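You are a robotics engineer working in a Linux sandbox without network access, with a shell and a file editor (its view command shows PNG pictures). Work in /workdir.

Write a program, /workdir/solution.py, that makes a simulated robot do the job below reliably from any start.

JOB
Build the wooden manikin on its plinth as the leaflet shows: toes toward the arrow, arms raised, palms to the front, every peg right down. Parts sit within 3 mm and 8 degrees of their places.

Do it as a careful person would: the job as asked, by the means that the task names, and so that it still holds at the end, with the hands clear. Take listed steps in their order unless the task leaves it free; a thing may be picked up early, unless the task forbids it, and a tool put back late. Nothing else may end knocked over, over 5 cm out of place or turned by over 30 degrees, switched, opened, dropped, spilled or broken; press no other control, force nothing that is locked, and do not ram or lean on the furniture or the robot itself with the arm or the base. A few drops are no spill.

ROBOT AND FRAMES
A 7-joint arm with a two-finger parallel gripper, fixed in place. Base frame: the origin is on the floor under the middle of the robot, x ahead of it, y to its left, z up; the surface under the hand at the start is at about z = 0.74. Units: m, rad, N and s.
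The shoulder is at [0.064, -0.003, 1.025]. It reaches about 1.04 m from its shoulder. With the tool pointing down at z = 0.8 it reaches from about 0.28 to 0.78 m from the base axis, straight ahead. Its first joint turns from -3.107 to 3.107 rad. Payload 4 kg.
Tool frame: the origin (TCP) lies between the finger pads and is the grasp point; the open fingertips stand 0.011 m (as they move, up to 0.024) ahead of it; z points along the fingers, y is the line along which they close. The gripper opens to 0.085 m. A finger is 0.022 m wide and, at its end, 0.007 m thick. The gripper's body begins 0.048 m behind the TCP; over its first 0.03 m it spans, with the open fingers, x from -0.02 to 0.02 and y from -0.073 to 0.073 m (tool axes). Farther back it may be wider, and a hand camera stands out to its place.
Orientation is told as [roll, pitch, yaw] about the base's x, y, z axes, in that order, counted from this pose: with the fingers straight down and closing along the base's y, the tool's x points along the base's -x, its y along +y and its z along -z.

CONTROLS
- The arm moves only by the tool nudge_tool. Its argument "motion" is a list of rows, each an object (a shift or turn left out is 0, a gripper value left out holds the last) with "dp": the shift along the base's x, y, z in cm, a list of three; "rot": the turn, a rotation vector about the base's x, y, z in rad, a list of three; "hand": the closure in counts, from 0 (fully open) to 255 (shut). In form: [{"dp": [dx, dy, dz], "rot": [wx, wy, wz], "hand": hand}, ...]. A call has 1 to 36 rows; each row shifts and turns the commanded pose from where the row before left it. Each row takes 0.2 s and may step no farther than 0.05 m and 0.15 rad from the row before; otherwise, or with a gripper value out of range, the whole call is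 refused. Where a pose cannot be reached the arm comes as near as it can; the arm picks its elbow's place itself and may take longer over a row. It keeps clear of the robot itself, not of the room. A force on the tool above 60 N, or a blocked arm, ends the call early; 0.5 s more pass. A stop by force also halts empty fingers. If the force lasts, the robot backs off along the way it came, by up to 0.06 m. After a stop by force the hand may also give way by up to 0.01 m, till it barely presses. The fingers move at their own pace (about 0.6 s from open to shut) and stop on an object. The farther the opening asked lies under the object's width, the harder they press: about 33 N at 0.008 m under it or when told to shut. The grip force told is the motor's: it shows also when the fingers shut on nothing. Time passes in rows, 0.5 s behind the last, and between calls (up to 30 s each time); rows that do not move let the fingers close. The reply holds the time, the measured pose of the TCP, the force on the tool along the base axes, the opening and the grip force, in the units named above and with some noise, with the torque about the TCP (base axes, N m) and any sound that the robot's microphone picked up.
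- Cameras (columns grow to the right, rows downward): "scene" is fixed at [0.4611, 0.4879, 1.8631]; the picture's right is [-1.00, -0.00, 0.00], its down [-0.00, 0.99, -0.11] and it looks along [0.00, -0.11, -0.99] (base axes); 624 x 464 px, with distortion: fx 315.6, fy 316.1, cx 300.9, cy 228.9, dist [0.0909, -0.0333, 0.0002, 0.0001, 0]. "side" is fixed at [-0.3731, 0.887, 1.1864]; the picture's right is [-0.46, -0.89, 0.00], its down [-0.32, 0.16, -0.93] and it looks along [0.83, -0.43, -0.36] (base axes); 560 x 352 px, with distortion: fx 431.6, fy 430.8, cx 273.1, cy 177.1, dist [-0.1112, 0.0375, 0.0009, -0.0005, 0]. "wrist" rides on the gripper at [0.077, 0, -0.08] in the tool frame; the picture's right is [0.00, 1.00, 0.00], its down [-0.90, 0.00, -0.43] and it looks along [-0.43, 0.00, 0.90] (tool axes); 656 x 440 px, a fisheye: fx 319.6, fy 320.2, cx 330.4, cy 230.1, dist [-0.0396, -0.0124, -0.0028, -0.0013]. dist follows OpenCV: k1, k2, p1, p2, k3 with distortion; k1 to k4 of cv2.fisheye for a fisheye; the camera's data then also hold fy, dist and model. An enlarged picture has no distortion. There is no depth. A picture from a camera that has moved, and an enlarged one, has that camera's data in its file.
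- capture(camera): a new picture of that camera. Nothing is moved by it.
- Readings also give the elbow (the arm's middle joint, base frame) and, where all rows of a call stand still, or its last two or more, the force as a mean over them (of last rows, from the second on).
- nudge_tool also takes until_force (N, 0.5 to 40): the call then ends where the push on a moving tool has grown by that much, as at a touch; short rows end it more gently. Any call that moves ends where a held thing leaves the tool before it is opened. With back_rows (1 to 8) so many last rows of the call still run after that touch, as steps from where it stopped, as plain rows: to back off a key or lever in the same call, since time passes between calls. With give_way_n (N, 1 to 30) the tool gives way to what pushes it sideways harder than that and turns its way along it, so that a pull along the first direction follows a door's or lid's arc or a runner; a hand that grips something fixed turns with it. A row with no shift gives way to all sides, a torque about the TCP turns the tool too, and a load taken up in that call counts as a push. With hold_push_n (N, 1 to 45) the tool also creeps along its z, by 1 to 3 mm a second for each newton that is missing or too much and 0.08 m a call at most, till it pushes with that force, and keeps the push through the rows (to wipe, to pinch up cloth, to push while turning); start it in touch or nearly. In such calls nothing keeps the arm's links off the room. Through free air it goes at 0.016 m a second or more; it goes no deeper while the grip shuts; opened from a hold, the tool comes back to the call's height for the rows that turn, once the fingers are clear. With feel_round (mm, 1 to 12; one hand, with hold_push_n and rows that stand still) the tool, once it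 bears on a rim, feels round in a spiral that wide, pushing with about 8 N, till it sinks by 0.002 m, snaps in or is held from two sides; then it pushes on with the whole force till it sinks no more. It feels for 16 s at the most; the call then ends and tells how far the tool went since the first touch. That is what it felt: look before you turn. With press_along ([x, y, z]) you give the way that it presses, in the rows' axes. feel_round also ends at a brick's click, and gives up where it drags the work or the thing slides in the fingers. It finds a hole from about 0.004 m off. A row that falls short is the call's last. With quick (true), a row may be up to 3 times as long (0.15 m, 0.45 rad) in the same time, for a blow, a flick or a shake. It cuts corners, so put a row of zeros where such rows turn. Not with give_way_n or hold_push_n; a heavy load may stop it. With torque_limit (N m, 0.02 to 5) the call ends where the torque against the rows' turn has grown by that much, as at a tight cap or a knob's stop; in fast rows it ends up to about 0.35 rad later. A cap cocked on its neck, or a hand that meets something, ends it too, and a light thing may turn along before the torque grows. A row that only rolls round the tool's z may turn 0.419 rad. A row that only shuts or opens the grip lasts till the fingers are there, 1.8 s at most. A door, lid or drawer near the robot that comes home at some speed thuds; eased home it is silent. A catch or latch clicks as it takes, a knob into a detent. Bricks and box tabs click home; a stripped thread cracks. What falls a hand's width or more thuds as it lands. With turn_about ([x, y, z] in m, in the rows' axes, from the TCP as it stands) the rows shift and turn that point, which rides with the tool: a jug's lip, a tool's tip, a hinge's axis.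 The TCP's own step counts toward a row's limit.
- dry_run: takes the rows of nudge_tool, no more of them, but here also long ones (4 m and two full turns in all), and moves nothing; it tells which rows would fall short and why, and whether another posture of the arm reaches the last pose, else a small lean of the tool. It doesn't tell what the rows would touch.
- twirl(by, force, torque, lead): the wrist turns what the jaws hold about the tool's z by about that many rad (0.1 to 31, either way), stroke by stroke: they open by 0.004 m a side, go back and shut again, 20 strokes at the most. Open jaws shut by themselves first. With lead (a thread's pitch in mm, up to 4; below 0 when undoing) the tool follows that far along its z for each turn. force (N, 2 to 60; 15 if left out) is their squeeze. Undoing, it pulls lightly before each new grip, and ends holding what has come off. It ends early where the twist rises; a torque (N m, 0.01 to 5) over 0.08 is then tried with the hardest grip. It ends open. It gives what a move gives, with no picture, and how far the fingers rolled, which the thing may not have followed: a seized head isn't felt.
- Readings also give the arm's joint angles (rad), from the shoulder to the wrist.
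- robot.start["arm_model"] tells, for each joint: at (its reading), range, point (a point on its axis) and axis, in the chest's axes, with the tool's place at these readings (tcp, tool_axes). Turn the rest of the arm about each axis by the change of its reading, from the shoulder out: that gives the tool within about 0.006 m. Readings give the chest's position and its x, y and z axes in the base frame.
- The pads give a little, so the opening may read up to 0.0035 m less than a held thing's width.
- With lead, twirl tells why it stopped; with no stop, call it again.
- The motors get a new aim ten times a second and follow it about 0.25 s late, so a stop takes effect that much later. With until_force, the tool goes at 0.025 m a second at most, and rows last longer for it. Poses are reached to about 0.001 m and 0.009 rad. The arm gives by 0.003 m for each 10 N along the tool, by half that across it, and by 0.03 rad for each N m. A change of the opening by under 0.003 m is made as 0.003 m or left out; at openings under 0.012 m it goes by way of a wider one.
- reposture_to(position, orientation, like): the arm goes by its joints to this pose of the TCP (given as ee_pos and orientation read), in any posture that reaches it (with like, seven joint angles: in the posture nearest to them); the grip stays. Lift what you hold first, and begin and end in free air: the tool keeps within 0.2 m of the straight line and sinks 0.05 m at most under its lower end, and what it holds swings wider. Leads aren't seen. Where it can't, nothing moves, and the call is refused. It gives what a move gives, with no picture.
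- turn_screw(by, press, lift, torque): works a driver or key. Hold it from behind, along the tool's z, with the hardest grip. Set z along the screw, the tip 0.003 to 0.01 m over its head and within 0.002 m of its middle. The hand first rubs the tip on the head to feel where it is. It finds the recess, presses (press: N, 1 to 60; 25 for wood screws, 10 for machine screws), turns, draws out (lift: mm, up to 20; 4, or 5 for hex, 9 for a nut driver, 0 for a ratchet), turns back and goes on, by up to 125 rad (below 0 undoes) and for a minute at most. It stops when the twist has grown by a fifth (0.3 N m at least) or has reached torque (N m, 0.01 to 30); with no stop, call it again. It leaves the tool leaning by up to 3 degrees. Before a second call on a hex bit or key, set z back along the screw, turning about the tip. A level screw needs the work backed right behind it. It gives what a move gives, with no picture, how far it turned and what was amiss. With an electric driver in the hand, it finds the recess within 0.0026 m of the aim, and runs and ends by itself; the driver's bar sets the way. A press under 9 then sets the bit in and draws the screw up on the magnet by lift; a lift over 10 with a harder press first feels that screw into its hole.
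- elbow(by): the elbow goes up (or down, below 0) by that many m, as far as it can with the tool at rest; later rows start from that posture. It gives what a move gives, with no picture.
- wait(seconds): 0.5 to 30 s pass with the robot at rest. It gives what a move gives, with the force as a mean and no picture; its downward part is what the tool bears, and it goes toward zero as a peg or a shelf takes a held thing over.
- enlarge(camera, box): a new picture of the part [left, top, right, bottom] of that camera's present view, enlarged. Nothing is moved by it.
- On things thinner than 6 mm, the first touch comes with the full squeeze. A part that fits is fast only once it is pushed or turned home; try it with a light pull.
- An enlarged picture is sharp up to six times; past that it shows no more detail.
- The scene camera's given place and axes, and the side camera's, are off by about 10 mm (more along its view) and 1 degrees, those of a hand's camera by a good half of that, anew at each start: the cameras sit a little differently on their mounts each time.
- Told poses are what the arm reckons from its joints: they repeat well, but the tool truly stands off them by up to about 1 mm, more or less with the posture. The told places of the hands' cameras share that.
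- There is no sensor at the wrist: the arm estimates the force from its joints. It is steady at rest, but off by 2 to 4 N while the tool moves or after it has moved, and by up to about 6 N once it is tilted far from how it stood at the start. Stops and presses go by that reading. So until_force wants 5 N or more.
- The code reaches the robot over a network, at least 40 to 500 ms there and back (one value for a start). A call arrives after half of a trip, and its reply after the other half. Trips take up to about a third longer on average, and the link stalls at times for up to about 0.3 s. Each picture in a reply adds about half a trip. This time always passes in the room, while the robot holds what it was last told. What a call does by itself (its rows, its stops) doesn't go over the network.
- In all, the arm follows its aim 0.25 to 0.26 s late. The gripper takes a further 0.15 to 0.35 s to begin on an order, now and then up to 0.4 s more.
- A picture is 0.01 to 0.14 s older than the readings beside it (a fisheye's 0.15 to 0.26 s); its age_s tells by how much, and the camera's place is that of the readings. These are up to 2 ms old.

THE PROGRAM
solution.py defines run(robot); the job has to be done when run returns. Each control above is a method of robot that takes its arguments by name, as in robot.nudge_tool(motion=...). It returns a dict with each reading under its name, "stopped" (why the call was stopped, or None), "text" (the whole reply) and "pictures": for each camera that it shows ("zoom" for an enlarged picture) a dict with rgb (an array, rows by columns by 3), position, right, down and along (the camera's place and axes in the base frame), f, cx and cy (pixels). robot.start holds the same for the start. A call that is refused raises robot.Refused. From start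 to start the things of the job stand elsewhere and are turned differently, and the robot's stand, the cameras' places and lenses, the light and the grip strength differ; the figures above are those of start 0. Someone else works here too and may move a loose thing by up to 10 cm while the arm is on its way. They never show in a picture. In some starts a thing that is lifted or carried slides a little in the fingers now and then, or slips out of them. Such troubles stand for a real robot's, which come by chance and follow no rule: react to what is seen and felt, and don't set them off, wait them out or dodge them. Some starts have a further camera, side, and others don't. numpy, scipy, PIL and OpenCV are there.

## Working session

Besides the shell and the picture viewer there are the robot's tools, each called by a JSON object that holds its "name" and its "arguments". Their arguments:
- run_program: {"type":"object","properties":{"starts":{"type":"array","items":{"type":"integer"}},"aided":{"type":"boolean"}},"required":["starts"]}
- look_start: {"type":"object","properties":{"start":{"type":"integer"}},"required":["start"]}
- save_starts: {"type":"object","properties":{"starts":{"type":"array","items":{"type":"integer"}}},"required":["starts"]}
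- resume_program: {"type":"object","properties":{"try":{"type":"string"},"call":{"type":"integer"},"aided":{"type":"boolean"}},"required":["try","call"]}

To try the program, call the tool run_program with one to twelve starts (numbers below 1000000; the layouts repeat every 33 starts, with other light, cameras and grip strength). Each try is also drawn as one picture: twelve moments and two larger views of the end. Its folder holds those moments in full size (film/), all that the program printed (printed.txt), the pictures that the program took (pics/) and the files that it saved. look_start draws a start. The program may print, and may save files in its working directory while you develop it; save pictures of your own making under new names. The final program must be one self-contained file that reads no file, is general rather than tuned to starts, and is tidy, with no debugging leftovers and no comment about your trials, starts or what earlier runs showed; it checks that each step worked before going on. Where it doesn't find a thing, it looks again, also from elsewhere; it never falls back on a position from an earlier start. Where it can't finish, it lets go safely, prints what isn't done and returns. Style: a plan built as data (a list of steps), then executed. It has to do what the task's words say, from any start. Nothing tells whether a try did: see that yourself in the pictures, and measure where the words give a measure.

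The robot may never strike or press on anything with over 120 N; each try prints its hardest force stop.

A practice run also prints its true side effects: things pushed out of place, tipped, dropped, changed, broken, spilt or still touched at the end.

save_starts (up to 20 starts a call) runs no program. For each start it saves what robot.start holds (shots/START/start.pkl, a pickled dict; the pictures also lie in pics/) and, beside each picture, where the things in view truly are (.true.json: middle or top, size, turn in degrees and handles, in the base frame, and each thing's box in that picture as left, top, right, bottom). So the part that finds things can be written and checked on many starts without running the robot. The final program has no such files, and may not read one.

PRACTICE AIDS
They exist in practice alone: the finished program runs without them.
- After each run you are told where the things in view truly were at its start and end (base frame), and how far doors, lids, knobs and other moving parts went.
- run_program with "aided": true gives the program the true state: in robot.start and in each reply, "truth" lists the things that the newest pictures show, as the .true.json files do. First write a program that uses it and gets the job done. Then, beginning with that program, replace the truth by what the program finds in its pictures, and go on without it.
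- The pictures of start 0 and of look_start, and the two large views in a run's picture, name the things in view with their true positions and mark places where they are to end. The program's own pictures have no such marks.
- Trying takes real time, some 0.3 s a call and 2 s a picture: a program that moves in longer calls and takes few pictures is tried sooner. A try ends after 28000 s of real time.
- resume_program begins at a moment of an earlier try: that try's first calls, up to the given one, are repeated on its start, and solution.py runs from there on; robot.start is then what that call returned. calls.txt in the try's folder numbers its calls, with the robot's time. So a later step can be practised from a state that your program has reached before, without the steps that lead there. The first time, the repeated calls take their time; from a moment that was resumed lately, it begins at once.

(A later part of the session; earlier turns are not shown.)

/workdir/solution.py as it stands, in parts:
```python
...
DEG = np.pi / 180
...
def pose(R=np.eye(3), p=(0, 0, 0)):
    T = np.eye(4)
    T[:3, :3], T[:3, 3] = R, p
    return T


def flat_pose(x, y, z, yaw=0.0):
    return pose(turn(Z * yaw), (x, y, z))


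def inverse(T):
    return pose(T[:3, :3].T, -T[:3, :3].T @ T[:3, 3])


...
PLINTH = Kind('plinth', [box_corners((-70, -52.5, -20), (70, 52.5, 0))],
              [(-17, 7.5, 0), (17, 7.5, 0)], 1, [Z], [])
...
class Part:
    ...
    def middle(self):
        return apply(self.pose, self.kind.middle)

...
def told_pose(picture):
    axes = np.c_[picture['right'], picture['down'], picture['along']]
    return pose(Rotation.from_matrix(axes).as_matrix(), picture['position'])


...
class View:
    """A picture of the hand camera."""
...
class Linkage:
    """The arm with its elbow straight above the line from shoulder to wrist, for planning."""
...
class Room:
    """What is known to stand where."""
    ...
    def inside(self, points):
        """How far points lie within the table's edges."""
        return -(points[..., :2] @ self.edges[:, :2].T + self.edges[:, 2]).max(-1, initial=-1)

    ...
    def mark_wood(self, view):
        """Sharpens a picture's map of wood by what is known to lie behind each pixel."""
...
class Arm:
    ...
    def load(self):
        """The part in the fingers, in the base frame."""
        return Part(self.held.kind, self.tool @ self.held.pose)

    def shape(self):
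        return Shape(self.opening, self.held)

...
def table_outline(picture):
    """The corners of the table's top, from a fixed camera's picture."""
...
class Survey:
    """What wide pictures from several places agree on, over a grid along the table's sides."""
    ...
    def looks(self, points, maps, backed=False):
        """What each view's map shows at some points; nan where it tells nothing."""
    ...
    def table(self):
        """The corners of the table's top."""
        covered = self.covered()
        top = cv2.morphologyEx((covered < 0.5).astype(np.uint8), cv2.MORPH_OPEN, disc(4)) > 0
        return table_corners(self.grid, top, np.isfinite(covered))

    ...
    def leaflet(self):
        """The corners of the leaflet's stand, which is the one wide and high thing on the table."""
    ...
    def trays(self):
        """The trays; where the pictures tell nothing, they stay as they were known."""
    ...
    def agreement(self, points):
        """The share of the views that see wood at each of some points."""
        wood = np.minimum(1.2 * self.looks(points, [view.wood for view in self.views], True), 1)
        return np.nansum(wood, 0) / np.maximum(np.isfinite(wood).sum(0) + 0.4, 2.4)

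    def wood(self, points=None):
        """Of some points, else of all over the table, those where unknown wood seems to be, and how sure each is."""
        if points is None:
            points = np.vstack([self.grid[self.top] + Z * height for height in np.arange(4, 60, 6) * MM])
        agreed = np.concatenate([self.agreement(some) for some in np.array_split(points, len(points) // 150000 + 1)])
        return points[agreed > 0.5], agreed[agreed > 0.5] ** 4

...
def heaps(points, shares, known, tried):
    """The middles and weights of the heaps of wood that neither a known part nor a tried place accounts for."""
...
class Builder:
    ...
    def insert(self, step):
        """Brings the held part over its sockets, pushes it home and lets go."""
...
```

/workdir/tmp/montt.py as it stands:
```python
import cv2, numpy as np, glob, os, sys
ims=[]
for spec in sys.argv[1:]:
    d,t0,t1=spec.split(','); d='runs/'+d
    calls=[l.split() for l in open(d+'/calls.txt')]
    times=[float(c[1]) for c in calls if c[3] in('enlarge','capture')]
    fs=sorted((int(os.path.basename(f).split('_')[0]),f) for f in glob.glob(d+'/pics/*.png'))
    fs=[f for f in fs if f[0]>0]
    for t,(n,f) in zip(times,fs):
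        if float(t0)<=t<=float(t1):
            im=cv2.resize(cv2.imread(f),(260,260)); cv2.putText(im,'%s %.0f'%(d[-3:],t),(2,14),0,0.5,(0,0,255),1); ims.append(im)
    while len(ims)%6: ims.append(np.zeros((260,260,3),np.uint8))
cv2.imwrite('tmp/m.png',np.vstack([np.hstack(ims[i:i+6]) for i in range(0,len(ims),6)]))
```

View /workdir/tmp/m357.png

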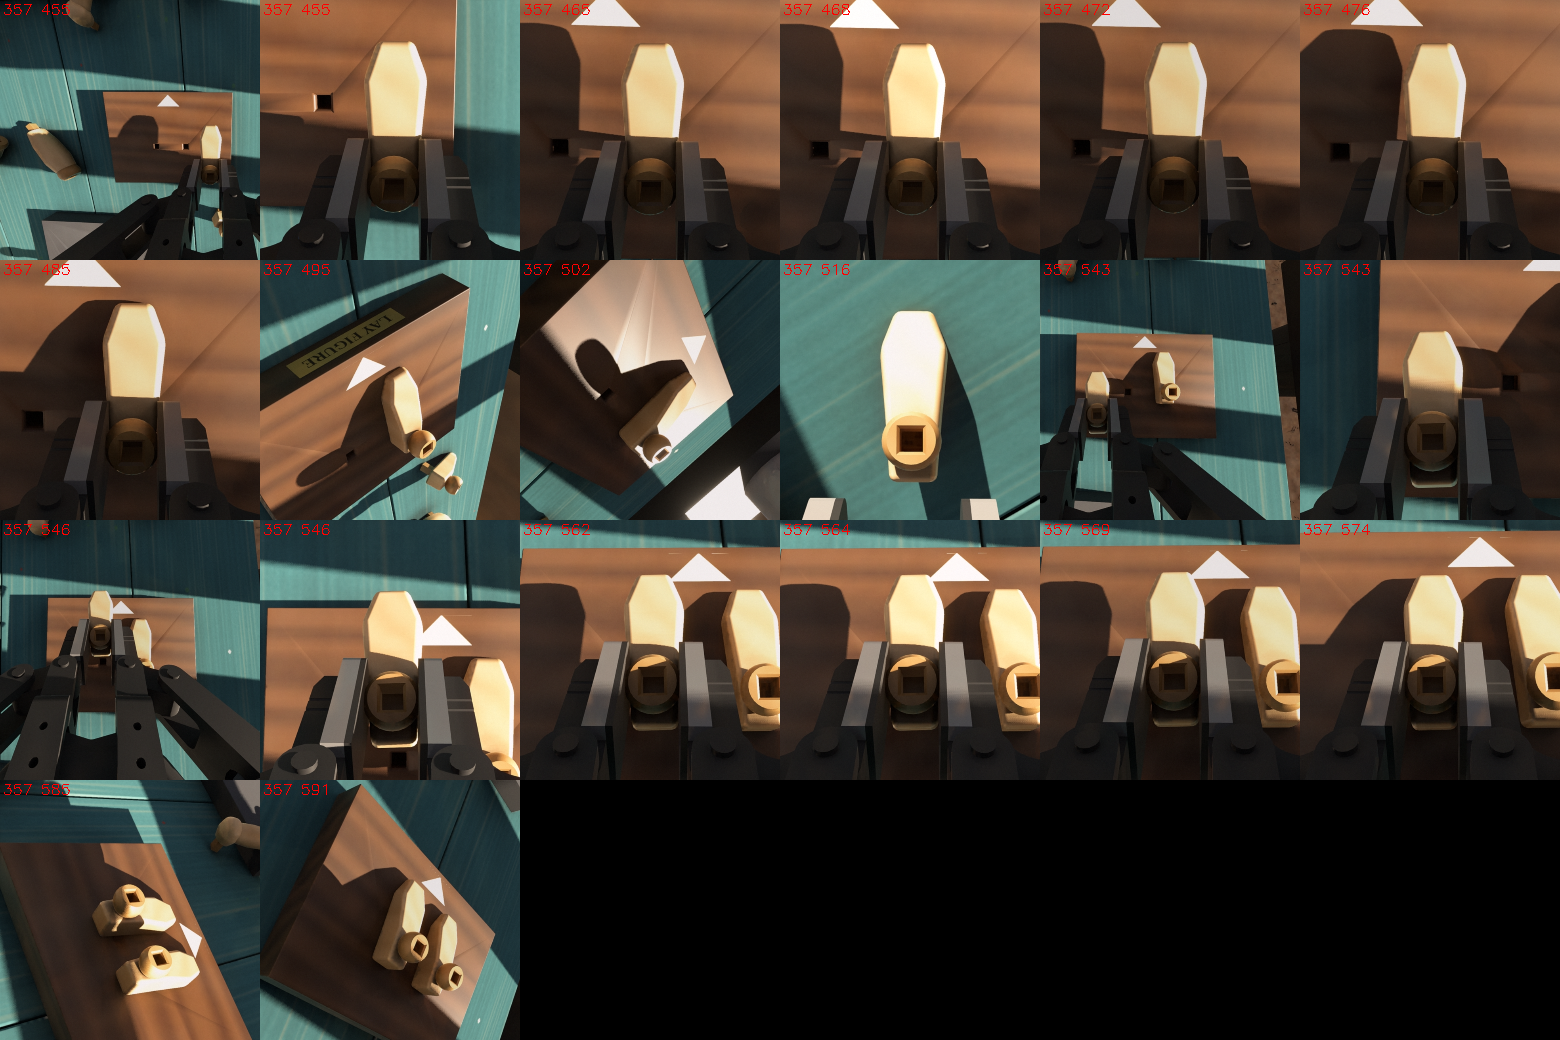

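View /workdir/tmp/m336.png

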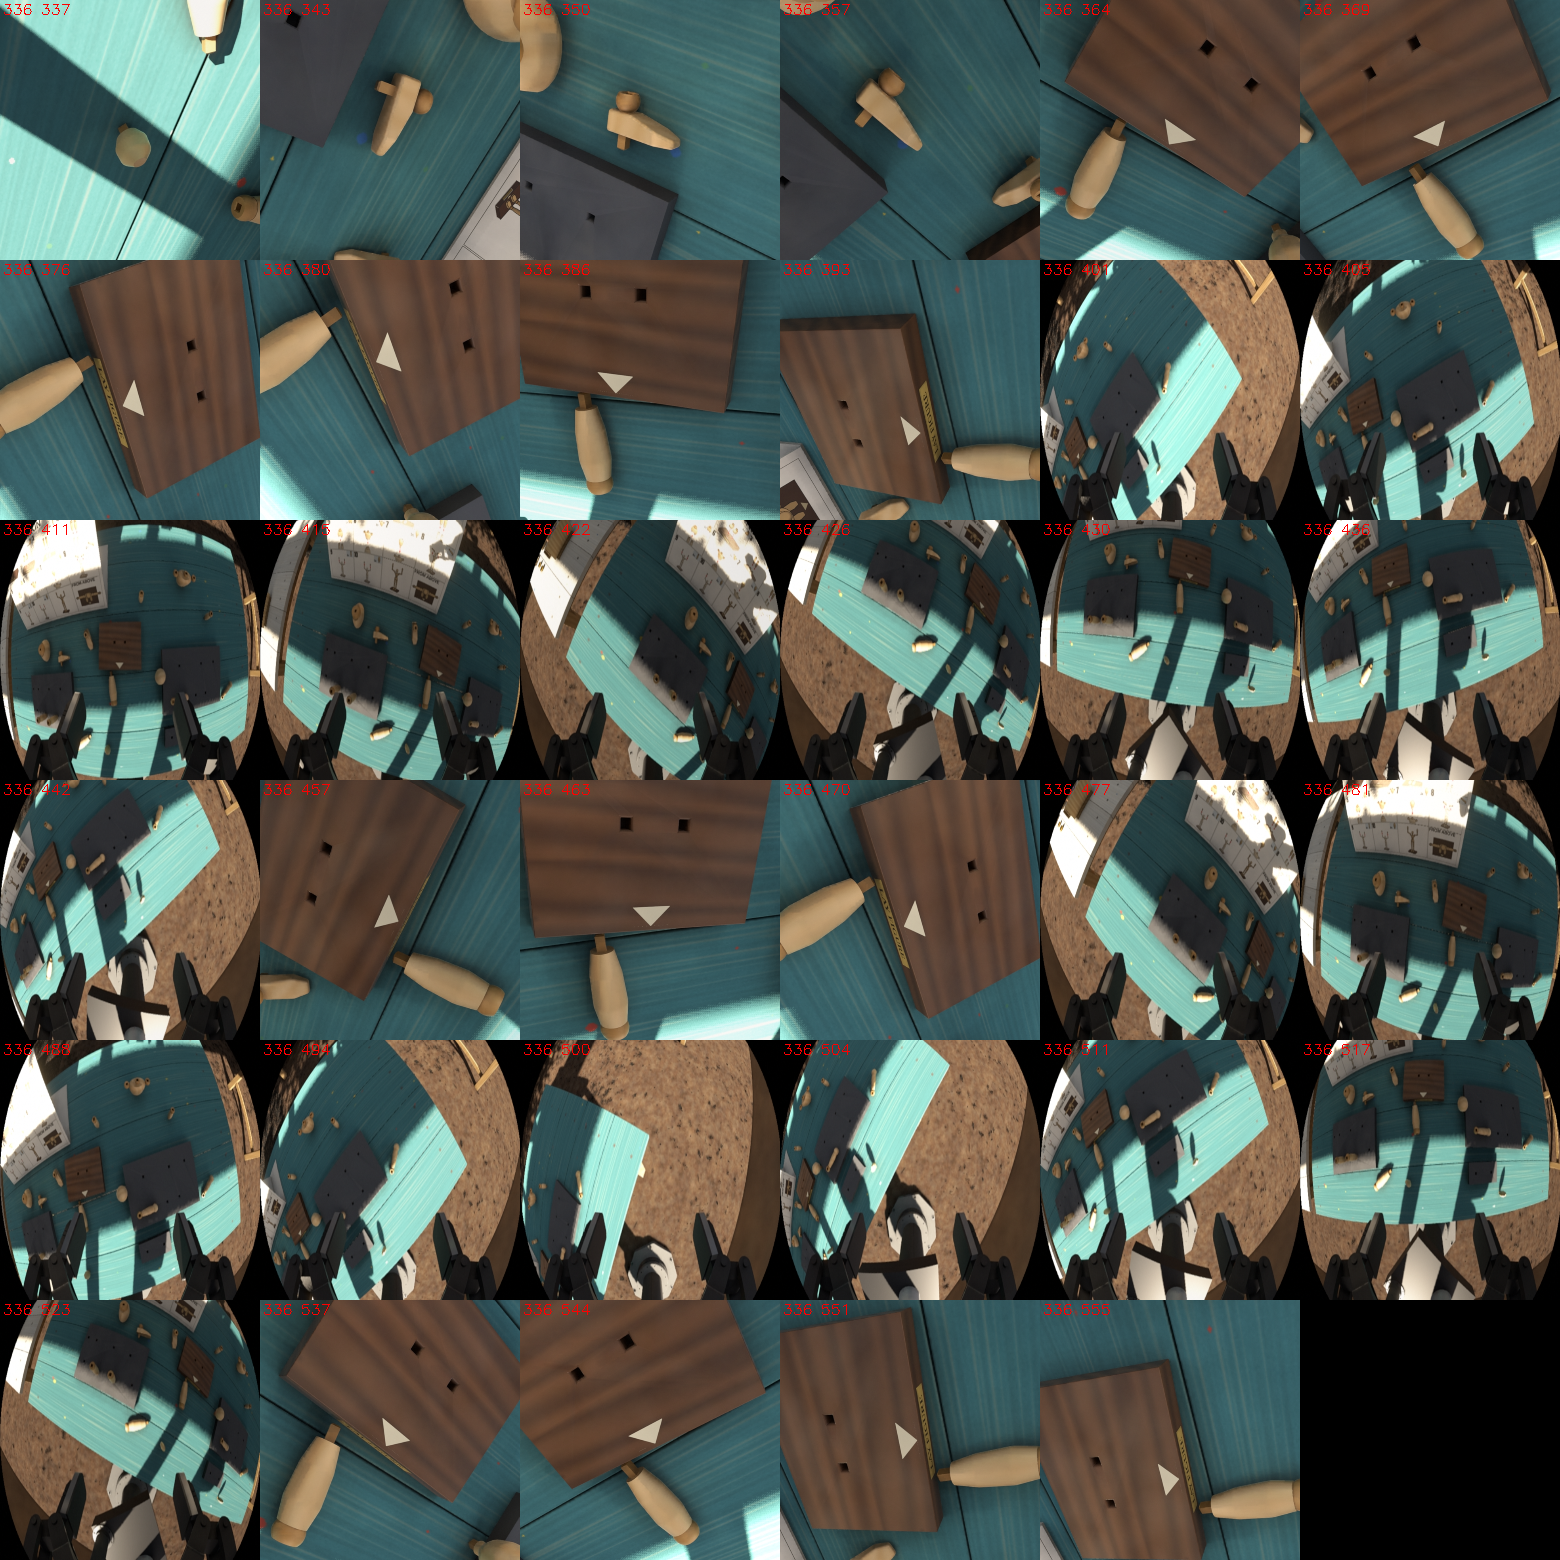

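```bash
cd /workdir; python3 tmp/montt.py 034_start336,120,338 && cp tmp/m.png tmp/m336.png; grep -n "^SHIN\|^THIGH\|^FOREARM\|^TRAYS\|TRAY_HEIGHT =" -A4 dev/src/10_models.py | head -60; grep -n "def lose" -A14 dev/src/*.py; grep -n "def may_hold" -A16 dev/src/*.py; sed -n 415,432p dev/src/50_job.py; grep -n "def nudge" -A32 dev/src/30_arm.py
```

```text
6:TRAY_HEIGHT = 17.5 * MM
7-PLINTH_HEIGHT = 20 * MM
8-PEG = 10.5 * MM
9-LEAFLET = np.array([(x, y, z) for y in (-0.22, 0.22) for x, z in ((-0.008, 0), (0.15, 0.25), (0.24, 0.25), (0.24, 0))])
10-MOUTH, BORE, CHAMFER = 3.75 * MM, 2.95 * MM, 0.8 * MM
--
91:TRAYS = [Kind(name, [box_corners((-x / 2, -y / 2, -TRAY_HEIGHT / MM), (x / 2, y / 2, 0))], [], 2, [Z], [])
92-         for name, x, y in (('long tray', 250, 150), ('short tray', 230, 150), ('small tray', 110, 50))]
93-PLINTH = Kind('plinth', [box_corners((-70, -52.5, -20), (70, 52.5, 0))],
94-              [(-17, 7.5, 0), (17, 7.5, 0)], 1, [Z], [])
95-ARROW = np.array([(-12, -38, 0), (12, -38, 0), (0, -50, 0)]) * MM
--
102:SHIN = Kind('shin', [turned([(0, 6.25), (16, 8.45), (37.8, 9.05), (53, 7.2)]), ball(0, 58.7, 9.05, 64), peg()],
103-            [(0, 0, 64)], 4, [Z, X], [*all_round((0, 0, 37.8), 0), *all_round((0, 0, 58.7), 0.8), END_TO_END])
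104:THIGH = Kind('thigh', [turned([(0, 7.85), (16.4, 11.05), (39.1, 12.2), (54.5, 9.8)]), ball(0, 59.7, 10.5, 66), peg()],
105-             [(0, 0, 66)], 4, [Z, X], [*all_round((0, 0, 39.1), 0), *all_round((0, 0, 59.7), 0.8), END_TO_END])
106-HIPS = Kind('hips',
107-            [turned([(0, 26.1), (6.4, 29.4), (19.7, 27.5), (23.8, 26.1), (36.5, 19.1)], .62),
108-             ball(0, 39, 15, 48), peg(-17), peg(17)],
--
129:FOREARM = Kind('forearm', [turned([(0, 6.45), (10.6, 7.7), (24.6, 7.55), (34.5, 6.1)]), ball(0, 41.5, 7.5, 46), peg()],
130-               [(0, 0, 46)], 4, [Z, X], [*all_round((0, 0, 24.6), 0), *all_round((0, 0, 41.5), 0.8), END_TO_END])
131-HAND = Kind('hand', [turned([(0, 7.5), (12.1, 10.8), (24.6, 10.05), (28.2, 9.1), (36, 4.05)], .55), peg()],
132-            [], 2, [Z, Y],
133-            [((0, 0, 19), Y, 0), ((0, 0, 17), X, 1.2), ((0, 0, 10), Z, 0.2),
dev/src/30_arm.py:70:    def lose(self, part, seen=None):
dev/src/30_arm.py-71-        """Notes that a part is no longer where it was thought to be, and where it is seen instead."""
dev/src/30_arm.py-72-        self.loose = [other for other in self.loose if other is not part]
dev/src/30_arm.py-73-        self.built = {name: other for name, other in self.built.items() if other is not part}
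dev/src/30_arm.py-74-        (self.loose if seen else self.lost).append(seen or part)
dev/src/30_arm.py-75-
dev/src/30_arm.py-76-    def after(self, name, part, goal):
dev/src/30_arm.py-77-        """The room as it would be with a loose part built in."""
dev/src/30_arm.py-78-        room = copy.copy(self)
dev/src/30_arm.py-79-        room.loose = [other for other in self.loose if other is not part]
dev/src/30_arm.py-80-        room.built = {**self.built, name: Part(part.kind, goal)}
dev/src/30_arm.py-81-        return room
dev/src/30_arm.py-82-
dev/src/30_arm.py-83-    def inside(self, points):
dev/src/30_arm.py-84-        """How far points lie within the table's edges."""
dev/src/30_arm.py:87:    def may_hold(self, part):
dev/src/30_arm.py-88-        """Whether a loose part could be where it seems to be: as high as the table or a stand, and not inside one."""
dev/src/30_arm.py-89-        stands = [stand.kind.faces[0] @ inverse(stand.pose) for stand in (self.plinth, *self.trays) if stand]
dev/src/30_arm.py-90-        return (abs(part.skin[:, 2].min() - TABLE - 0.012) < 0.018
dev/src/30_arm.py-91-                and all(beyond(planes, part.middle) > 0 for planes in stands))
dev/src/30_arm.py-92-
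dev/src/30_arm.py-93-    def backed(self, eye, points):
dev/src/30_arm.py-94-        """Which points are seen against the table's top, and not against the floor or the leaflet."""
dev/src/30_arm.py-95-        landing = eye + (points - eye) * (eye[2] - TABLE) / (eye[2] - points[..., 2:])
dev/src/30_arm.py-96-        backed = self.inside(landing) > 12 * MM
dev/src/30_arm.py-97-        if self.leaflet is not None:
dev/src/30_arm.py-98-            backed &= ~crosses(faces(self.leaflet), eye, landing.reshape(-1, 3)).reshape(backed.shape)
dev/src/30_arm.py-99-        return backed
dev/src/30_arm.py-100-
dev/src/30_arm.py-101-    def mark_wood(self, view):
dev/src/30_arm.py-102-        """Sharpens a picture's map of wood by what is known to lie behind each pixel."""
dev/src/30_arm.py-103-        rays = view.rays(4)
            move = Planner(self.room).next_move(part, self.goal(step))
            if move:
                planner = Planner(self.room.after(step.name, part, self.goal(step)))
                later = [planner.next_move(other, self.goal(last))
                         for last, other in itertools.product(steps, parts) if last is not step and other is not part]
                options.append((move.cost + sum(m.cost if m else 20 for m in later), step, part, move))
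        return min(options, key=lambda option: option[0])[1:]

    def advance(self):
        """Builds the next part in, or brings it to where it can be taken better."""
        steps = [step for step in self.pending() if step.kind is self.pending()[0].kind]
        if all(part.kind is not steps[0].kind for part in (*self.room.loose, *self.room.lost)):
            self.finder.find_again(steps[0].kind, self.room.plinth.middle)
        while self.room.lost:
            lost = self.room.lost.pop()
            self.finder.find_again(lost.kind, lost.middle)
        parts = [part for part in self.room.loose if part.kind is steps[0].kind]
        if not parts:
189:    def nudge(self, rows, **options):
190-        """Runs some rows; tells why it stopped, if it did."""
191-        for i in range(0, len(rows), 36):
192-            try:
193-                stopped = self.note(self.robot.nudge_tool(motion=rows[i:i + 36], **options))
194-            except self.robot.Refused as refusal:
195-                raise Trouble(f'a move was refused: {refusal}') from refusal
196-            if stopped:
197-                log('      stopped:', stopped[:90] if 'as was asked' not in stopped else 'touch', self.force)  # dev
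198-                return stopped
199-        return None
200-
201-    def follow(self, poses, **options):
202-        poses = [T for A, B in zip([self.tool, *poses], poses) for T in line_between(A, B, 0.049, 0.148)]
203-        return self.nudge([row(*difference(B, A)[::-1]) for A, B in zip([self.tool, *poses], poses)], **options)
204-
205-    def straight(self, goal, step=0.025, **options):
206-        return self.follow(line_between(self.tool, goal, step), **options)
207-
208-    def slide(self, shift, step=0.025, **options):
209-        """Shifts by whole steps, which the arm follows more exactly than other ways."""
210-        shift = np.round(np.asarray(shift) / self.SHIFT_STEP) * self.SHIFT_STEP
211-        n = int(np.ceil(np.linalg.norm(shift) / step))
212-        return self.nudge([row(shift / n)] * n, **options) if n else None
213-
214-    def trim(self, goal, point):
215-        """Moves by whole steps so that a point that rides with the tool nears its place; tells whether it had to."""
216-        spin, shift = difference(goal, self.tool)[0], apply(goal, point) - apply(self.tool, point)
217-        neighbours = list(itertools.product((-1, 0, 1), (-1, 0, 1), (0,)))
218-        spins = (np.round(spin / self.TURN_STEP) + neighbours) * self.TURN_STEP
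219-        wanted = shift - np.cross(spins, self.tool[:3, :3] @ point)
220-        shifts = np.round(wanted / self.SHIFT_STEP) * self.SHIFT_STEP
221-        weight = (1, 1, 0.2, 0.025, 0.025, 0.025)
```

View /workdir/tmp/m336.png

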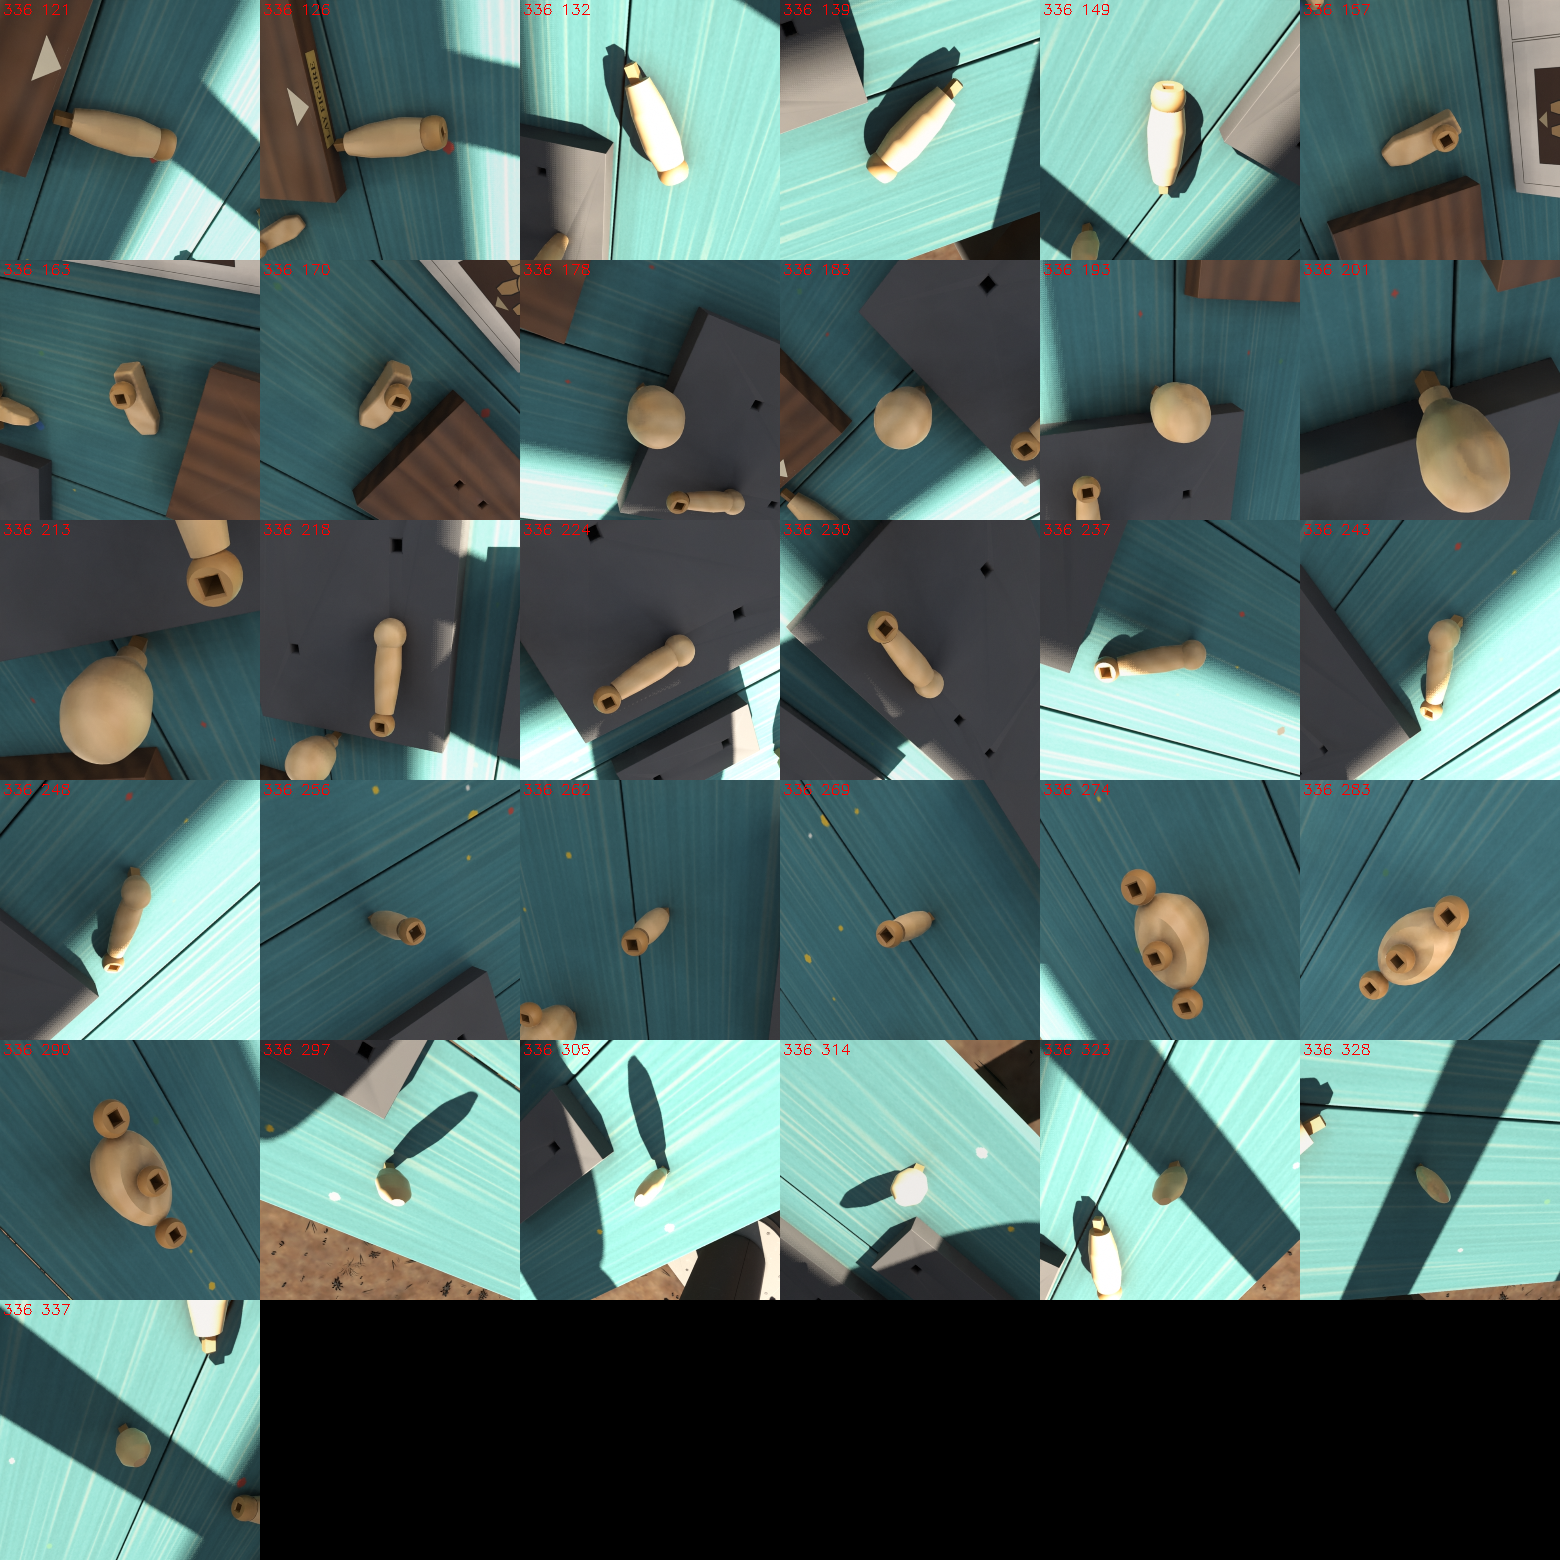

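```bash
cd /workdir; grep -n "^class View" -A62 solution.py; grep -n "^def wood_map\|^def warm_map" -A26 solution.py | head -70; grep -n "def mark_wood" -A26 solution.py; cat tmp/montt.py; ls runs/034_start336/pics | sed -n 1,12p; cat runs/034_start336/pics/$(ls runs/034_start336/pics | grep json | sed -n 8p)
```

```text
458:class View:
459-    """A picture of the hand camera."""
460-
461-    def __init__(self, picture, posture, errors):
462-        self.lens = {key: value for key, value in picture.items() if key != 'rgb'}
463-        self.rgb = cv2.GaussianBlur(picture['rgb'], (0, 0), 1.0)
464-        self.wood = None                # its map of wood, which the room fills in
465-        self.size = np.array(self.rgb.shape[1::-1])
466-        self.posture, self.opening = posture, posture.opening
467-        self.hiding = []                # parts that were in the fingers when it was taken
468-        self.mount = inverse(posture.told) @ told_pose(picture)
469-        self.correct(errors)
470-
471-    def correct(self, errors):
472-        self.tool, self.pose = self.posture.tool(errors), self.posture.camera(errors, self.mount)
473-        self.eye = self.pose[:3, 3]
474-
475-    def carried_to(self, tool):
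476-        """The same picture of a held part, had it been taken at another pose of the tool."""
477-        view = copy.copy(self)
478-        view.tool, view.pose = tool, tool @ inverse(self.tool) @ self.pose
479-        view.eye = view.pose[:3, 3]
480-        return view
481-
482-    def local(self, points):
483-        return (points - self.eye) @ self.pose[:3, :3]
484-
485-    def pixels(self, points):
486-        return project(self.lens, self.local(points))
487-
488-    def rays(self, step):
489-        """The lines of sight of every so many pixels, as rows by columns."""
490-        lens = self.lens
491-        at = np.dstack(np.meshgrid(*[np.arange(step // 2, n, step) for n in self.size]))
492-        flat = (at - (lens['cx'], lens['cy'])) / lens['f']
493-        off = np.linalg.norm(flat, axis=2, keepdims=True) + 1e-9
494-        slopes = np.tan(np.linspace(0, 1.3, 200))
495-        shown = (project(lens, np.outer(slopes, X) + Z)[:, 0] - lens['cx']) / lens['f']
496-        return np.dstack([flat / off * np.interp(off, shown, slopes), np.ones(off.shape)]) @ self.pose[:3, :3].T
497-
498-    def scale(self, point):
499-        """Pixels per metre at a point."""
500-        return self.lens['f'] / max(self.local(point)[2], 0.01)
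501-
502-    def covered(self, pieces, margin=0):
503-        """The pixels that some convex pieces cover."""
504-        mask = np.zeros(self.rgb.shape[:2], np.uint8)
505-        for piece in pieces:
506-            if self.local(piece)[:, 2].max() > 0.01:
507-                cv2.fillConvexPoly(mask, cv2.convexHull(self.pixels(piece).clip(-9999, 9999).astype(np.int32)), 1)
508-        return cv2.dilate(mask, np.ones((2 * margin + 1,) * 2, np.uint8)) > 0
509-
510-    def unknown(self, parts=(), margin=3):
511-        """The pixels that tell nothing new: those of the fingers and of known parts, and the lens's dark rim."""
512-        pieces = [apply(self.tool, piece) for piece in gripper(self.opening)[0][:7]]
513-        mask = self.covered(pieces + [piece for part in parts for piece in part.pieces], margin)
514-        if 'dist' in self.lens:
515-            rows, columns = np.indices(mask.shape)
516-            mask |= np.hypot(columns - self.lens['cx'], rows - self.lens['cy']) > 0.97 * self.lens['f']
517-        return mask
518-
519-    def shows(self, points, others=()):
520-        """Which points lie in the picture, and neither behind the fingers nor behind other parts."""
400:def warm_map(rgb, cast=0.0):
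401-    """1 where a pixel has the warm colour of wood, else 0; cast is the warmth that is merely the light's."""
402-    return soft((warmth(rgb) - 0.11 - cast) / 0.05)
403-
404-
405:def wood_map(rgb, on_table=False, on_tray=False, on_plinth=False):
406-    """How much each pixel looks like a wooden part (0 to 1), given what the pixels have behind them.
407-
408-    Wood is warm in colour, or burnt out, or tinted by the table in the shade. The parts are warmer than a grey tray
409-    is in the same light, and yellower than the plinth.
410-    """
411-    red, green, blue = np.moveaxis(rgb.astype(np.float32), -1, 0)
412-    white = max(np.percentile(green[::3, ::3], 99.9), 225)
413-    reddish = soft((red - green + 10) / 8)
414-    burnt = soft((red - 0.94 * white) / 10) * soft((red - green + 7) / 6) * np.clip((green - blue) / 34, 0.55, 1)
415-    bright = soft((red - 0.8 * white) / 20) * reddish * on_table
416-    tinted = 0.42 * soft(((red + 10) / (blue + 10) - 0.85) / 0.06) * soft((red - 50) / 15) * on_table
417-    wood = np.maximum.reduce([warm_map(rgb), burnt, bright, tinted])
418-    if np.any(on_tray):
419-        grey = warmth(rgb)[on_tray & (green < 0.92 * white)]
420-        cast = np.float32(0.6 * max(np.percentile(np.r_[grey[grey < 0.16], 0], 90), 0))
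421-        sunlit = np.maximum(soft((green - 0.96 * white) / 8), soft((green - blue - 38) / 10)) * reddish
422-        wood[on_tray] = np.maximum(warm_map(rgb, cast), sunlit)[on_tray]
423-    if np.any(on_plinth):
424-        hue = ((green - blue) / np.maximum(red - blue, 25))[on_plinth]
425-        limit = np.clip(np.percentile(hue, 30) + 0.09, 0.42, 0.48) + 0.12 * soft((red[on_plinth] / white - 0.75) / 0.4)
426-        wood[on_plinth] *= soft((hue - limit) / 0.05)
427-    return wood
428-
429-
430-def table_map(rgb, paling=0.06):
431-    """1 where a pixel has the table's blue-green, else 0; paling is how much of its colour it may lose in the sun."""
888:    def mark_wood(self, view):
889-        """Sharpens a picture's map of wood by what is known to lie behind each pixel."""
890-        rays = view.rays(4)
891-        ends = (view.eye + rays * (TABLE - view.eye[2]) / np.minimum(rays[..., 2:], -0.01)).reshape(-1, 3)
892-        bare, tray, plinth = self.backed(view.eye, ends), *np.zeros((2, len(ends)), bool)
893-        for stand in filter(None, (*self.trays, self.plinth)):
894-            planes = stand.kind.faces[0] @ inverse(stand.pose)
895-            bare &= ~crosses(planes - (0, 0, 0, 2 * MM), view.eye, ends)
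896-            (plinth if stand is self.plinth else tray)[crosses(planes - (0, 0, 0, 1.5 * MM), view.eye, ends)] = True
897-        view.wood = wood_map(view.rgb, *(cv2.resize(mask.reshape(rays.shape[:2]).astype(np.float32), view.size) > 0.5
898-                                         for mask in (bare, tray & ~plinth, plinth)))
899-
900-    def cloud(self, site=None, without=None):
901-        """Points on all that is in the hand's way; they lie closer together near a site."""
902-        points = [turned([(z, 0.07) for z in np.arange(0.7, 1.12, 0.03)]) + (*self.linkage.shoulder[:2], 0)]
903-        if self.leaflet is not None:
904-            points.append(skin(self.leaflet, 0.015))
905-        for thing in self.things(without):
906-            points.append(apply(thing.pose, thing.kind.sparse_skin))
907-            if site is not None:
908-                points.append(thing.skin[np.linalg.norm(thing.skin - site, axis=1) < 0.075])
909-        points = np.vstack(points)
910-        return points[points[:, 2] > self.table + 2 * MM]
911-
912-    def forearm_gap(self, tool, cloud):
913-        high = cloud[cloud[:, 2] > TABLE + 0.12]
914-        high = high[np.hypot(high[:, 0], high[:, 1]) > 0.17]
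import cv2, numpy as np, glob, os, sys
ims=[]
for spec in sys.argv[1:]:
    d,t0,t1=spec.split(','); d='runs/'+d
    calls=[l.split() for l in open(d+'/calls.txt')]
    times=[float(c[1]) for c in calls if c[3] in('enlarge','capture')]
    fs=sorted((int(os.path.basename(f).split('_')[0]),f) for f in glob.glob(d+'/pics/*.png'))
    fs=[f for f in fs if f[0]>0]
    for t,(n,f) in zip(times,fs):
        if float(t0)<=t<=float(t1):
            im=cv2.resize(cv2.imread(f),(260,260)); cv2.putText(im,'%s %.0f'%(d[-3:],t),(2,14),0,0.5,(0,0,255),1); ims.append(im)
    while len(ims)%6: ims.append(np.zeros((260,260,3),np.uint8))
cv2.imwrite('tmp/m.png',np.vstack([np.hstack(ims[i:i+6]) for i in range(0,len(ims),6)]))
000_scene.json
000_scene.png
000_side.json
000_side.png
000_wrist.json
000_wrist.png
002_scene.json
002_scene.png
007_wrist.json
007_wrist.png
011_wrist.json
011_wrist.png
{"position": [0.5842, 0.1344, 1.17], "right": [0.2254, -0.9743, -0.0005], "down": [-0.9728, -0.2251, -0.0558], "along": [0.0542, 0.013, -0.9985], "f": 319.6, "cx": 330.4, "cy": 230.1, "fy": 320.2, "dist": [-0.0396, -0.0124, -0.0028, -0.0013], "model": "fisheye", "age_s": 0.207}
```

```bash
cd /workdir; grep -n "^class Eyes" -A95 solution.py; sed -n 28,75p dev/src/35_finding.py
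```

```text
1112:class Eyes:
1113-    """The cameras."""
1114-
1115-    def __init__(self, robot, arm):
1116-        self.robot, self.arm, self.room = robot, arm, arm.room
1117-        self.lens = robot.start['pictures']['wrist']
1118-        self.size = np.array(self.lens['rgb'].shape[1::-1])
1119-        self.mount = inverse(arm.posture.told) @ told_pose(self.lens)
1120-
1121-    def view(self, picture):
1122-        """A new picture as a view. Its place also tells the tool's, more steadily than the readings do."""
1123-        self.arm.posture.told = told_pose(picture) @ inverse(self.mount)
1124-        view = View(picture, self.arm.posture, self.arm.errors)
1125-        self.room.mark_wood(view)
1126-        return view
1127-
1128-    def overview(self):
1129-        return self.robot.capture(camera='scene')['pictures']['scene']
1130-
1131-    def wide(self):
1132-        self.arm.rest()
1133-        return self.view(self.robot.capture(camera='wrist')['pictures']['wrist'])
1134-
1135-    def close_up(self, point, size, rested=False):
1136-        """An enlarged picture of what lies within a size around a point."""
1137-        if not rested:
1138-            self.arm.rest()
1139-        local = apply(inverse(self.arm.posture.camera(self.arm.errors, self.mount)), point)
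1140-        half = np.clip(size / 2 / np.linalg.norm(local) * self.lens['f'], 55, self.size[1] / 2)
1141-        middle = np.clip(project(self.lens, local), half, self.size - half)
1142-        reply = self.robot.enlarge(camera='wrist', box=[int(v) for v in (*(middle - half), *(middle + half))])
1143-        return self.view(reply['pictures']['zoom'])
1144-
1145-    def aimed(self, eye, target, up, above=0.0):
1146-        """The tool pose that has the camera at a place and a target so far above the picture's middle."""
1147-        along = unit(target - eye)
1148-        right = unit(np.cross(along, up))
1149-        return pose(np.c_[right, np.cross(along, right), along] @ turn(-X * above), eye) @ inverse(self.mount)
1150-
1151-    def look_around(self, point, size, count, earlier=(), best_slant=0.5, distances=(0.24,), rolls=(None,)):
1152-        """Pictures of a point from several sides; enlarged ones if a size is given."""
1153-        views, cloud = [], self.room.cloud()
1154-        others = cloud[np.linalg.norm((cloud - point)[:, :2], axis=1) > 0.04]
1155-        for k in range(count):
1156-            distance, wanted_roll = distances[k % len(distances)], rolls[k % len(rolls)]
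1157-            choices = np.array(list(itertools.product((0.2, 0.5, 0.75, 1.0), np.arange(12) * np.pi / 6,
1158-                                                      np.arange(-3, 4) * 0.6, (distance, distance + 0.08))))
1159-            slant, side, roll, far = choices.T
1160-            rays = np.c_[np.sin(slant) * np.cos(side), np.sin(slant) * np.sin(side), np.cos(slant)]
1161-            tools = np.array([self.aimed(point + ray * d, point, turn(Z * (heading(point) + r)) @ X, 12 * DEG)
1162-                              for ray, r, d in zip(rays, roll, far)])
1163-            angles, margins = self.arm.linkage.solve(tools)
1164-            costs = 0.15 * np.abs(angles - self.arm.angles()).max(1) + np.abs(slant - best_slant) + 4 * far
1165-            if wanted_roll is not None:
1166-                costs += 0.6 * np.abs(roll - wanted_roll)
1167-            for view in (*earlier, *views):
1168-                costs += 1.5 * np.maximum(0.8 - np.arccos(np.clip(rays @ unit(view.eye - point), -1, 1)), 0)
1169-            hidden = [(np.linalg.norm(np.cross(others - point, ray), axis=1)[(others - point) @ ray > 0] < 0.02).any()
1170-                      for ray in rays[::14]]
1171-            costs += np.repeat(hidden, 14)
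1172-            shape = self.arm.shape()
1173-            free = (tools[j] for j in np.argsort(costs)
1174-                    if margins[j] > 0.05 and self.room.gap(tools[j], shape, cloud) > 0.025)
1175-            for tool in itertools.islice(free, 0, 30, 10):
1176-                with suppress(NoWay):
1177-                    self.arm.travel(tool)
1178-                    views.append(self.close_up(point, size) if size else self.wide())
1179-                    break
1180-        if not views:
1181-            raise Trouble('a place cannot be looked at')
1182-        return views
1183-
1184-
1185-# ---------------------------------------------------------------- finding things
1186-
1187-def plane_grid(middle, half, cell, z):
1188-    """Points on a level square or rectangle, as rows by columns; x grows along a row."""
1189-    xs, ys = (c + np.arange(-round(h / cell), round(h / cell) + 1) * cell
1190-              for c, h in zip(middle, np.broadcast_to(half, 2)))
1191-    return np.dstack([*np.meshgrid(xs, ys), np.full((len(ys), len(xs)), z)])
1192-
1193-
1194-def disc(radius):
1195-    return cv2.getStructuringElement(cv2.MORPH_ELLIPSE, (2 * radius + 1,) * 2)
1196-
1197-
1198-def table_corners(grid, top, seen):
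1199-    """The table's corners, from the cells of a grid that show its top and those that are seen at all.
1200-
1201-    Its sides run along the longest edges in sight; what juts out narrowly is left out.
1202-    """
1203-    rim = grid[top & ndimage.binary_dilation(seen & ~top)][:, :2]
1204-    if len(rim) < 50:
1205-        raise Trouble('the table is not in sight')
1206-
1207-    def strips(points, side, width):
        counts = [np.bincount(strips(rim, side, 2 * MM) + 20, minlength=2000).astype(float) for side in sides]
        return np.sum(ndimage.gaussian_filter1d(counts, 4) ** 2)

    sides, points = max(about(Z, np.arange(0, 90, 0.25) * DEG)[:, :2, :2], key=straightness), grid[top][:, :2]
    for side in sides:
        counts = np.bincount(strips(points, side, 0.02))[strips(points, side, 0.02)]
        points = points[counts > 0.2 * np.median(counts)]
    return box_corners((points @ sides.T).min(0), (points @ sides.T).max(0))[[0, 1, 3, 2]] @ sides


def table_outline(picture):
    """The corners of the table's top, from a fixed camera's picture."""
    grid = plane_grid((0.3, 0), 1.3, 0.01, TABLE)
    at = project(picture, apply(inverse(told_pose(picture)), grid))
    shown = sample(table_map(cv2.GaussianBlur(picture['rgb'], (0, 0), 1)), at, np.nan)
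    bare = cv2.morphologyEx((shown > 0.5).astype(np.uint8), cv2.MORPH_OPEN, disc(2))
    labels = ndimage.label(cv2.dilate(bare, disc(8)))[0] * bare
    return table_corners(grid, labels == 1 + np.bincount(labels.ravel(), minlength=2)[1:].argmax(), np.isfinite(shown))


class Survey:
    """What wide pictures from several places agree on, over a grid along the table's sides."""

    CELL = 3 * MM

    def __init__(self, room, corners, views):
        across, along = sorted(corners[1:3] - corners[:2], key=np.linalg.norm)
        middle = corners.mean(0)
        self.frame = flat_pose(*middle, 0, heading(across * np.sign(across @ middle)))
        half = np.linalg.norm([across, along], axis=1) / 2 + 0.04
        self.grid = apply(self.frame, plane_grid((0, 0), half, self.CELL, TABLE))
        self.room, self.views = room, views
        self.top = room.inside(self.grid) > 0

    def looks(self, points, maps, backed=False):
        """What each view's map shows at some points; nan where it tells nothing."""
        found = []
        for view, image in zip(self.views, maps):
            values = sample(np.where(view.unknown(self.room.parts()), np.nan, image), view.pixels(points), np.nan)
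            told = np.linalg.norm(points - view.eye, axis=-1) < 0.75
            if backed:
                told[told] = self.room.backed(view.eye, points[told])
            found.append(np.where(told, values, np.nan))
        return np.array(found)

    def covered(self, height=0.0, paling=0.06):
        """For each cell, 0 if a view sees the bare table through it at a height, 1 if none does, else nan."""
        maps = [table_map(view.rgb, paling) for view in self.views]
```

```bash
cd /workdir; cat > tmp/o336.py <<'E'
import sys, json, glob, os, pickle, numpy as np, cv2
sys.path.insert(0,'.')
from solution import *
d='runs/034_start336'
calls=[l.split() for l in open(d+'/calls.txt')]
times=[float(c[1]) for c in calls if c[3] in('enlarge','capture')]
fs=sorted((int(os.path.basename(f).split('_')[0]),f) for f in glob.glob(d+'/pics/*.png')); fs=[f for n,f in fs if n>0]
def pic(f):
    p=json.load(open(f[:-4]+'.json')); p['rgb']=cv2.imread(f)[...,::-1].copy(); return p
st=pickle.load(open(sorted(glob.glob('shots/*/start.pkl'))[0],'rb'))
mount=inverse(pose(np.array([[-1,0,0],[0,1,0],[0,0,-1.]]),np.array(st['ee_pos'])))@told_pose(st['pictures']['wrist'])
def view(f):
    p=pic(f); v=View.__new__(View); v.lens={k:x for k,x in p.items() if k!='rgb'}; v.rgb=cv2.GaussianBlur(p['rgb'],(0,0),1.0)
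    v.size=np.array(v.rgb.shape[1::-1]); v.opening=0.085; v.hiding=[]; v.pose=told_pose(p); v.eye=v.pose[:3,3]; v.tool=v.pose@inverse(mount); v.wood=None
    return v
corners=table_outline(pic(fs[0])); print(corners)
for t0,t1 in ((0,60),(398,445)):
    room=Room(Linkage(st)); room.plinth=Part(PLINTH,flat_pose(0.457,0.452,0.76,-49*DEG))
    vs=[view(f) for t,f in zip(times,fs) if t0<=t<=t1 and 'wrist' in f]; print(len(vs))
    room.edges=ConvexHull(Survey(room,corners,vs).table()).equations
    s=Survey(room,corners,vs); room.leaflet=s.leaflet(); print('leaflet',None if room.leaflet is None else room.leaflet.round(2).tolist())
    room.trays=s.trays(); print([(t.kind.name,t.middle.round(3)) for t in room.trays])
    for v in vs: room.mark_wood(v)
    for xy in ((0.11,0.563),(0.153,0.522)):
        P=np.array([[*xy,z] for z in (0.765,0.775,0.785,0.795)])
        print(xy,'inside',room.inside(P).round(3),'agree',s.agreement(P).round(2)); print(s.looks(P,[v.wood for v in vs],True).round(1).T)
    p,sh=s.wood(); print([(x[:2].round(3).tolist(),round(w)) for x,w in heaps(p,sh,[],[])])
E
timeout 100 python3 tmp/o336.py; python3 tmp/montt.py 034_start336,0,121 && cp tmp/m.png tmp/m336.png
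```

```text
[[ 0.07   0.32 ]
 [ 0.56   0.81 ]
 [ 1.145  0.225]
 [ 0.655 -0.265]]
9
leaflet [[0.68, 0.37, 0.74], [0.79, 0.48, 0.99], [0.85, 0.54, 0.99], [0.85, 0.54, 0.74], [0.37, 0.68, 0.74], [0.48, 0.79, 0.99], [0.54, 0.85, 0.99], [0.54, 0.85, 0.74]]
[('long tray', array([0.578, 0.201, 0.749])), ('small tray', array([0.439, 0.151, 0.749]))]
(0.11, 0.563) inside [-0.103 -0.103 -0.103 -0.103] agree [0. 0. 0. 0.]
[[nan nan nan nan nan nan nan nan nan]
 [nan nan nan nan nan nan nan nan nan]
 [nan nan nan nan nan nan nan nan nan]
 [nan nan nan nan nan nan nan nan nan]]
(0.153, 0.522) inside [-0.044 -0.044 -0.044 -0.044] agree [0. 0. 0. 0.]
[[nan nan nan nan nan nan nan nan nan]
 [nan nan nan nan nan nan nan nan nan]
 [nan nan nan nan nan nan nan nan nan]
 [nan nan nan nan nan nan nan nan nan]]
[([0.738, 0.391], 653), ([0.494, 0.313], 468), ([0.185, 0.404], 384), ([0.505, 0.218], 329), ([0.368, 0.404], 286), ([0.399, 0.547], 274), ([0.669, 0.04], 176), ([0.732, 0.26], 115), ([0.757, 0.422], 114), ([0.306, 0.586], 70), ([0.48, 0.243], 68), ([0.633, 0.049], 63), ([0.248, 0.327], 61), ([0.453, 0.058], 59), ([0.218, 0.396], 48), ([0.424, 0.423], 47), ([0.766, 0.375], 41), ([0.39, 0.431], 36), ([0.153, 0.411], 34), ([0.704, 0.385], 24), ([0.344, 0.383], 14)]
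9
leaflet [[0.68, 0.37, 0.74], [0.79, 0.48, 0.99], [0.85, 0.54, 0.99], [0.85, 0.54, 0.74], [0.37, 0.68, 0.74], [0.48, 0.79, 0.99], [0.54, 0.85, 0.99], [0.54, 0.85, 0.74]]
[('long tray', array([0.578, 0.2  , 0.749])), ('small tray', array([0.44 , 0.151, 0.749]))]
(0.11, 0.563) inside [-0.103 -0.103 -0.103 -0.103] agree [0. 0. 0. 0.]
[[nan nan nan nan nan nan nan nan nan]
 [nan nan nan nan nan nan nan nan nan]
 [nan nan nan nan nan nan nan nan nan]
 [nan nan nan nan nan nan nan nan nan]]
(0.153, 0.522) inside [-0.044 -0.044 -0.044 -0.044] agree [0. 0. 0. 0.]
[[nan nan nan nan nan nan nan nan nan]
 [nan nan nan nan nan nan nan nan nan]
 [nan nan nan nan nan nan nan nan nan]
 [nan nan nan nan nan nan nan nan nan]]
[([0.737, 0.39], 615), ([0.494, 0.313], 457), ([0.18, 0.405], 373), ([0.504, 0.22], 350), ([0.364, 0.4], 301), ([0.399, 0.547], 283), ([0.669, 0.04], 195), ([0.733, 0.26], 139), ([0.215, 0.396], 89), ([0.755, 0.42], 85), ([0.305, 0.586], 81), ([0.389, 0.428], 80), ([0.769, 0.376], 79), ([0.634, 0.051], 74), ([0.48, 0.244], 71), ([0.248, 0.327], 66), ([0.453, 0.058], 53), ([0.426, 0.423], 27), ([0.704, 0.385], 25), ([0.15, 0.412], 7), ([0.53, 0.2], 2)]
```

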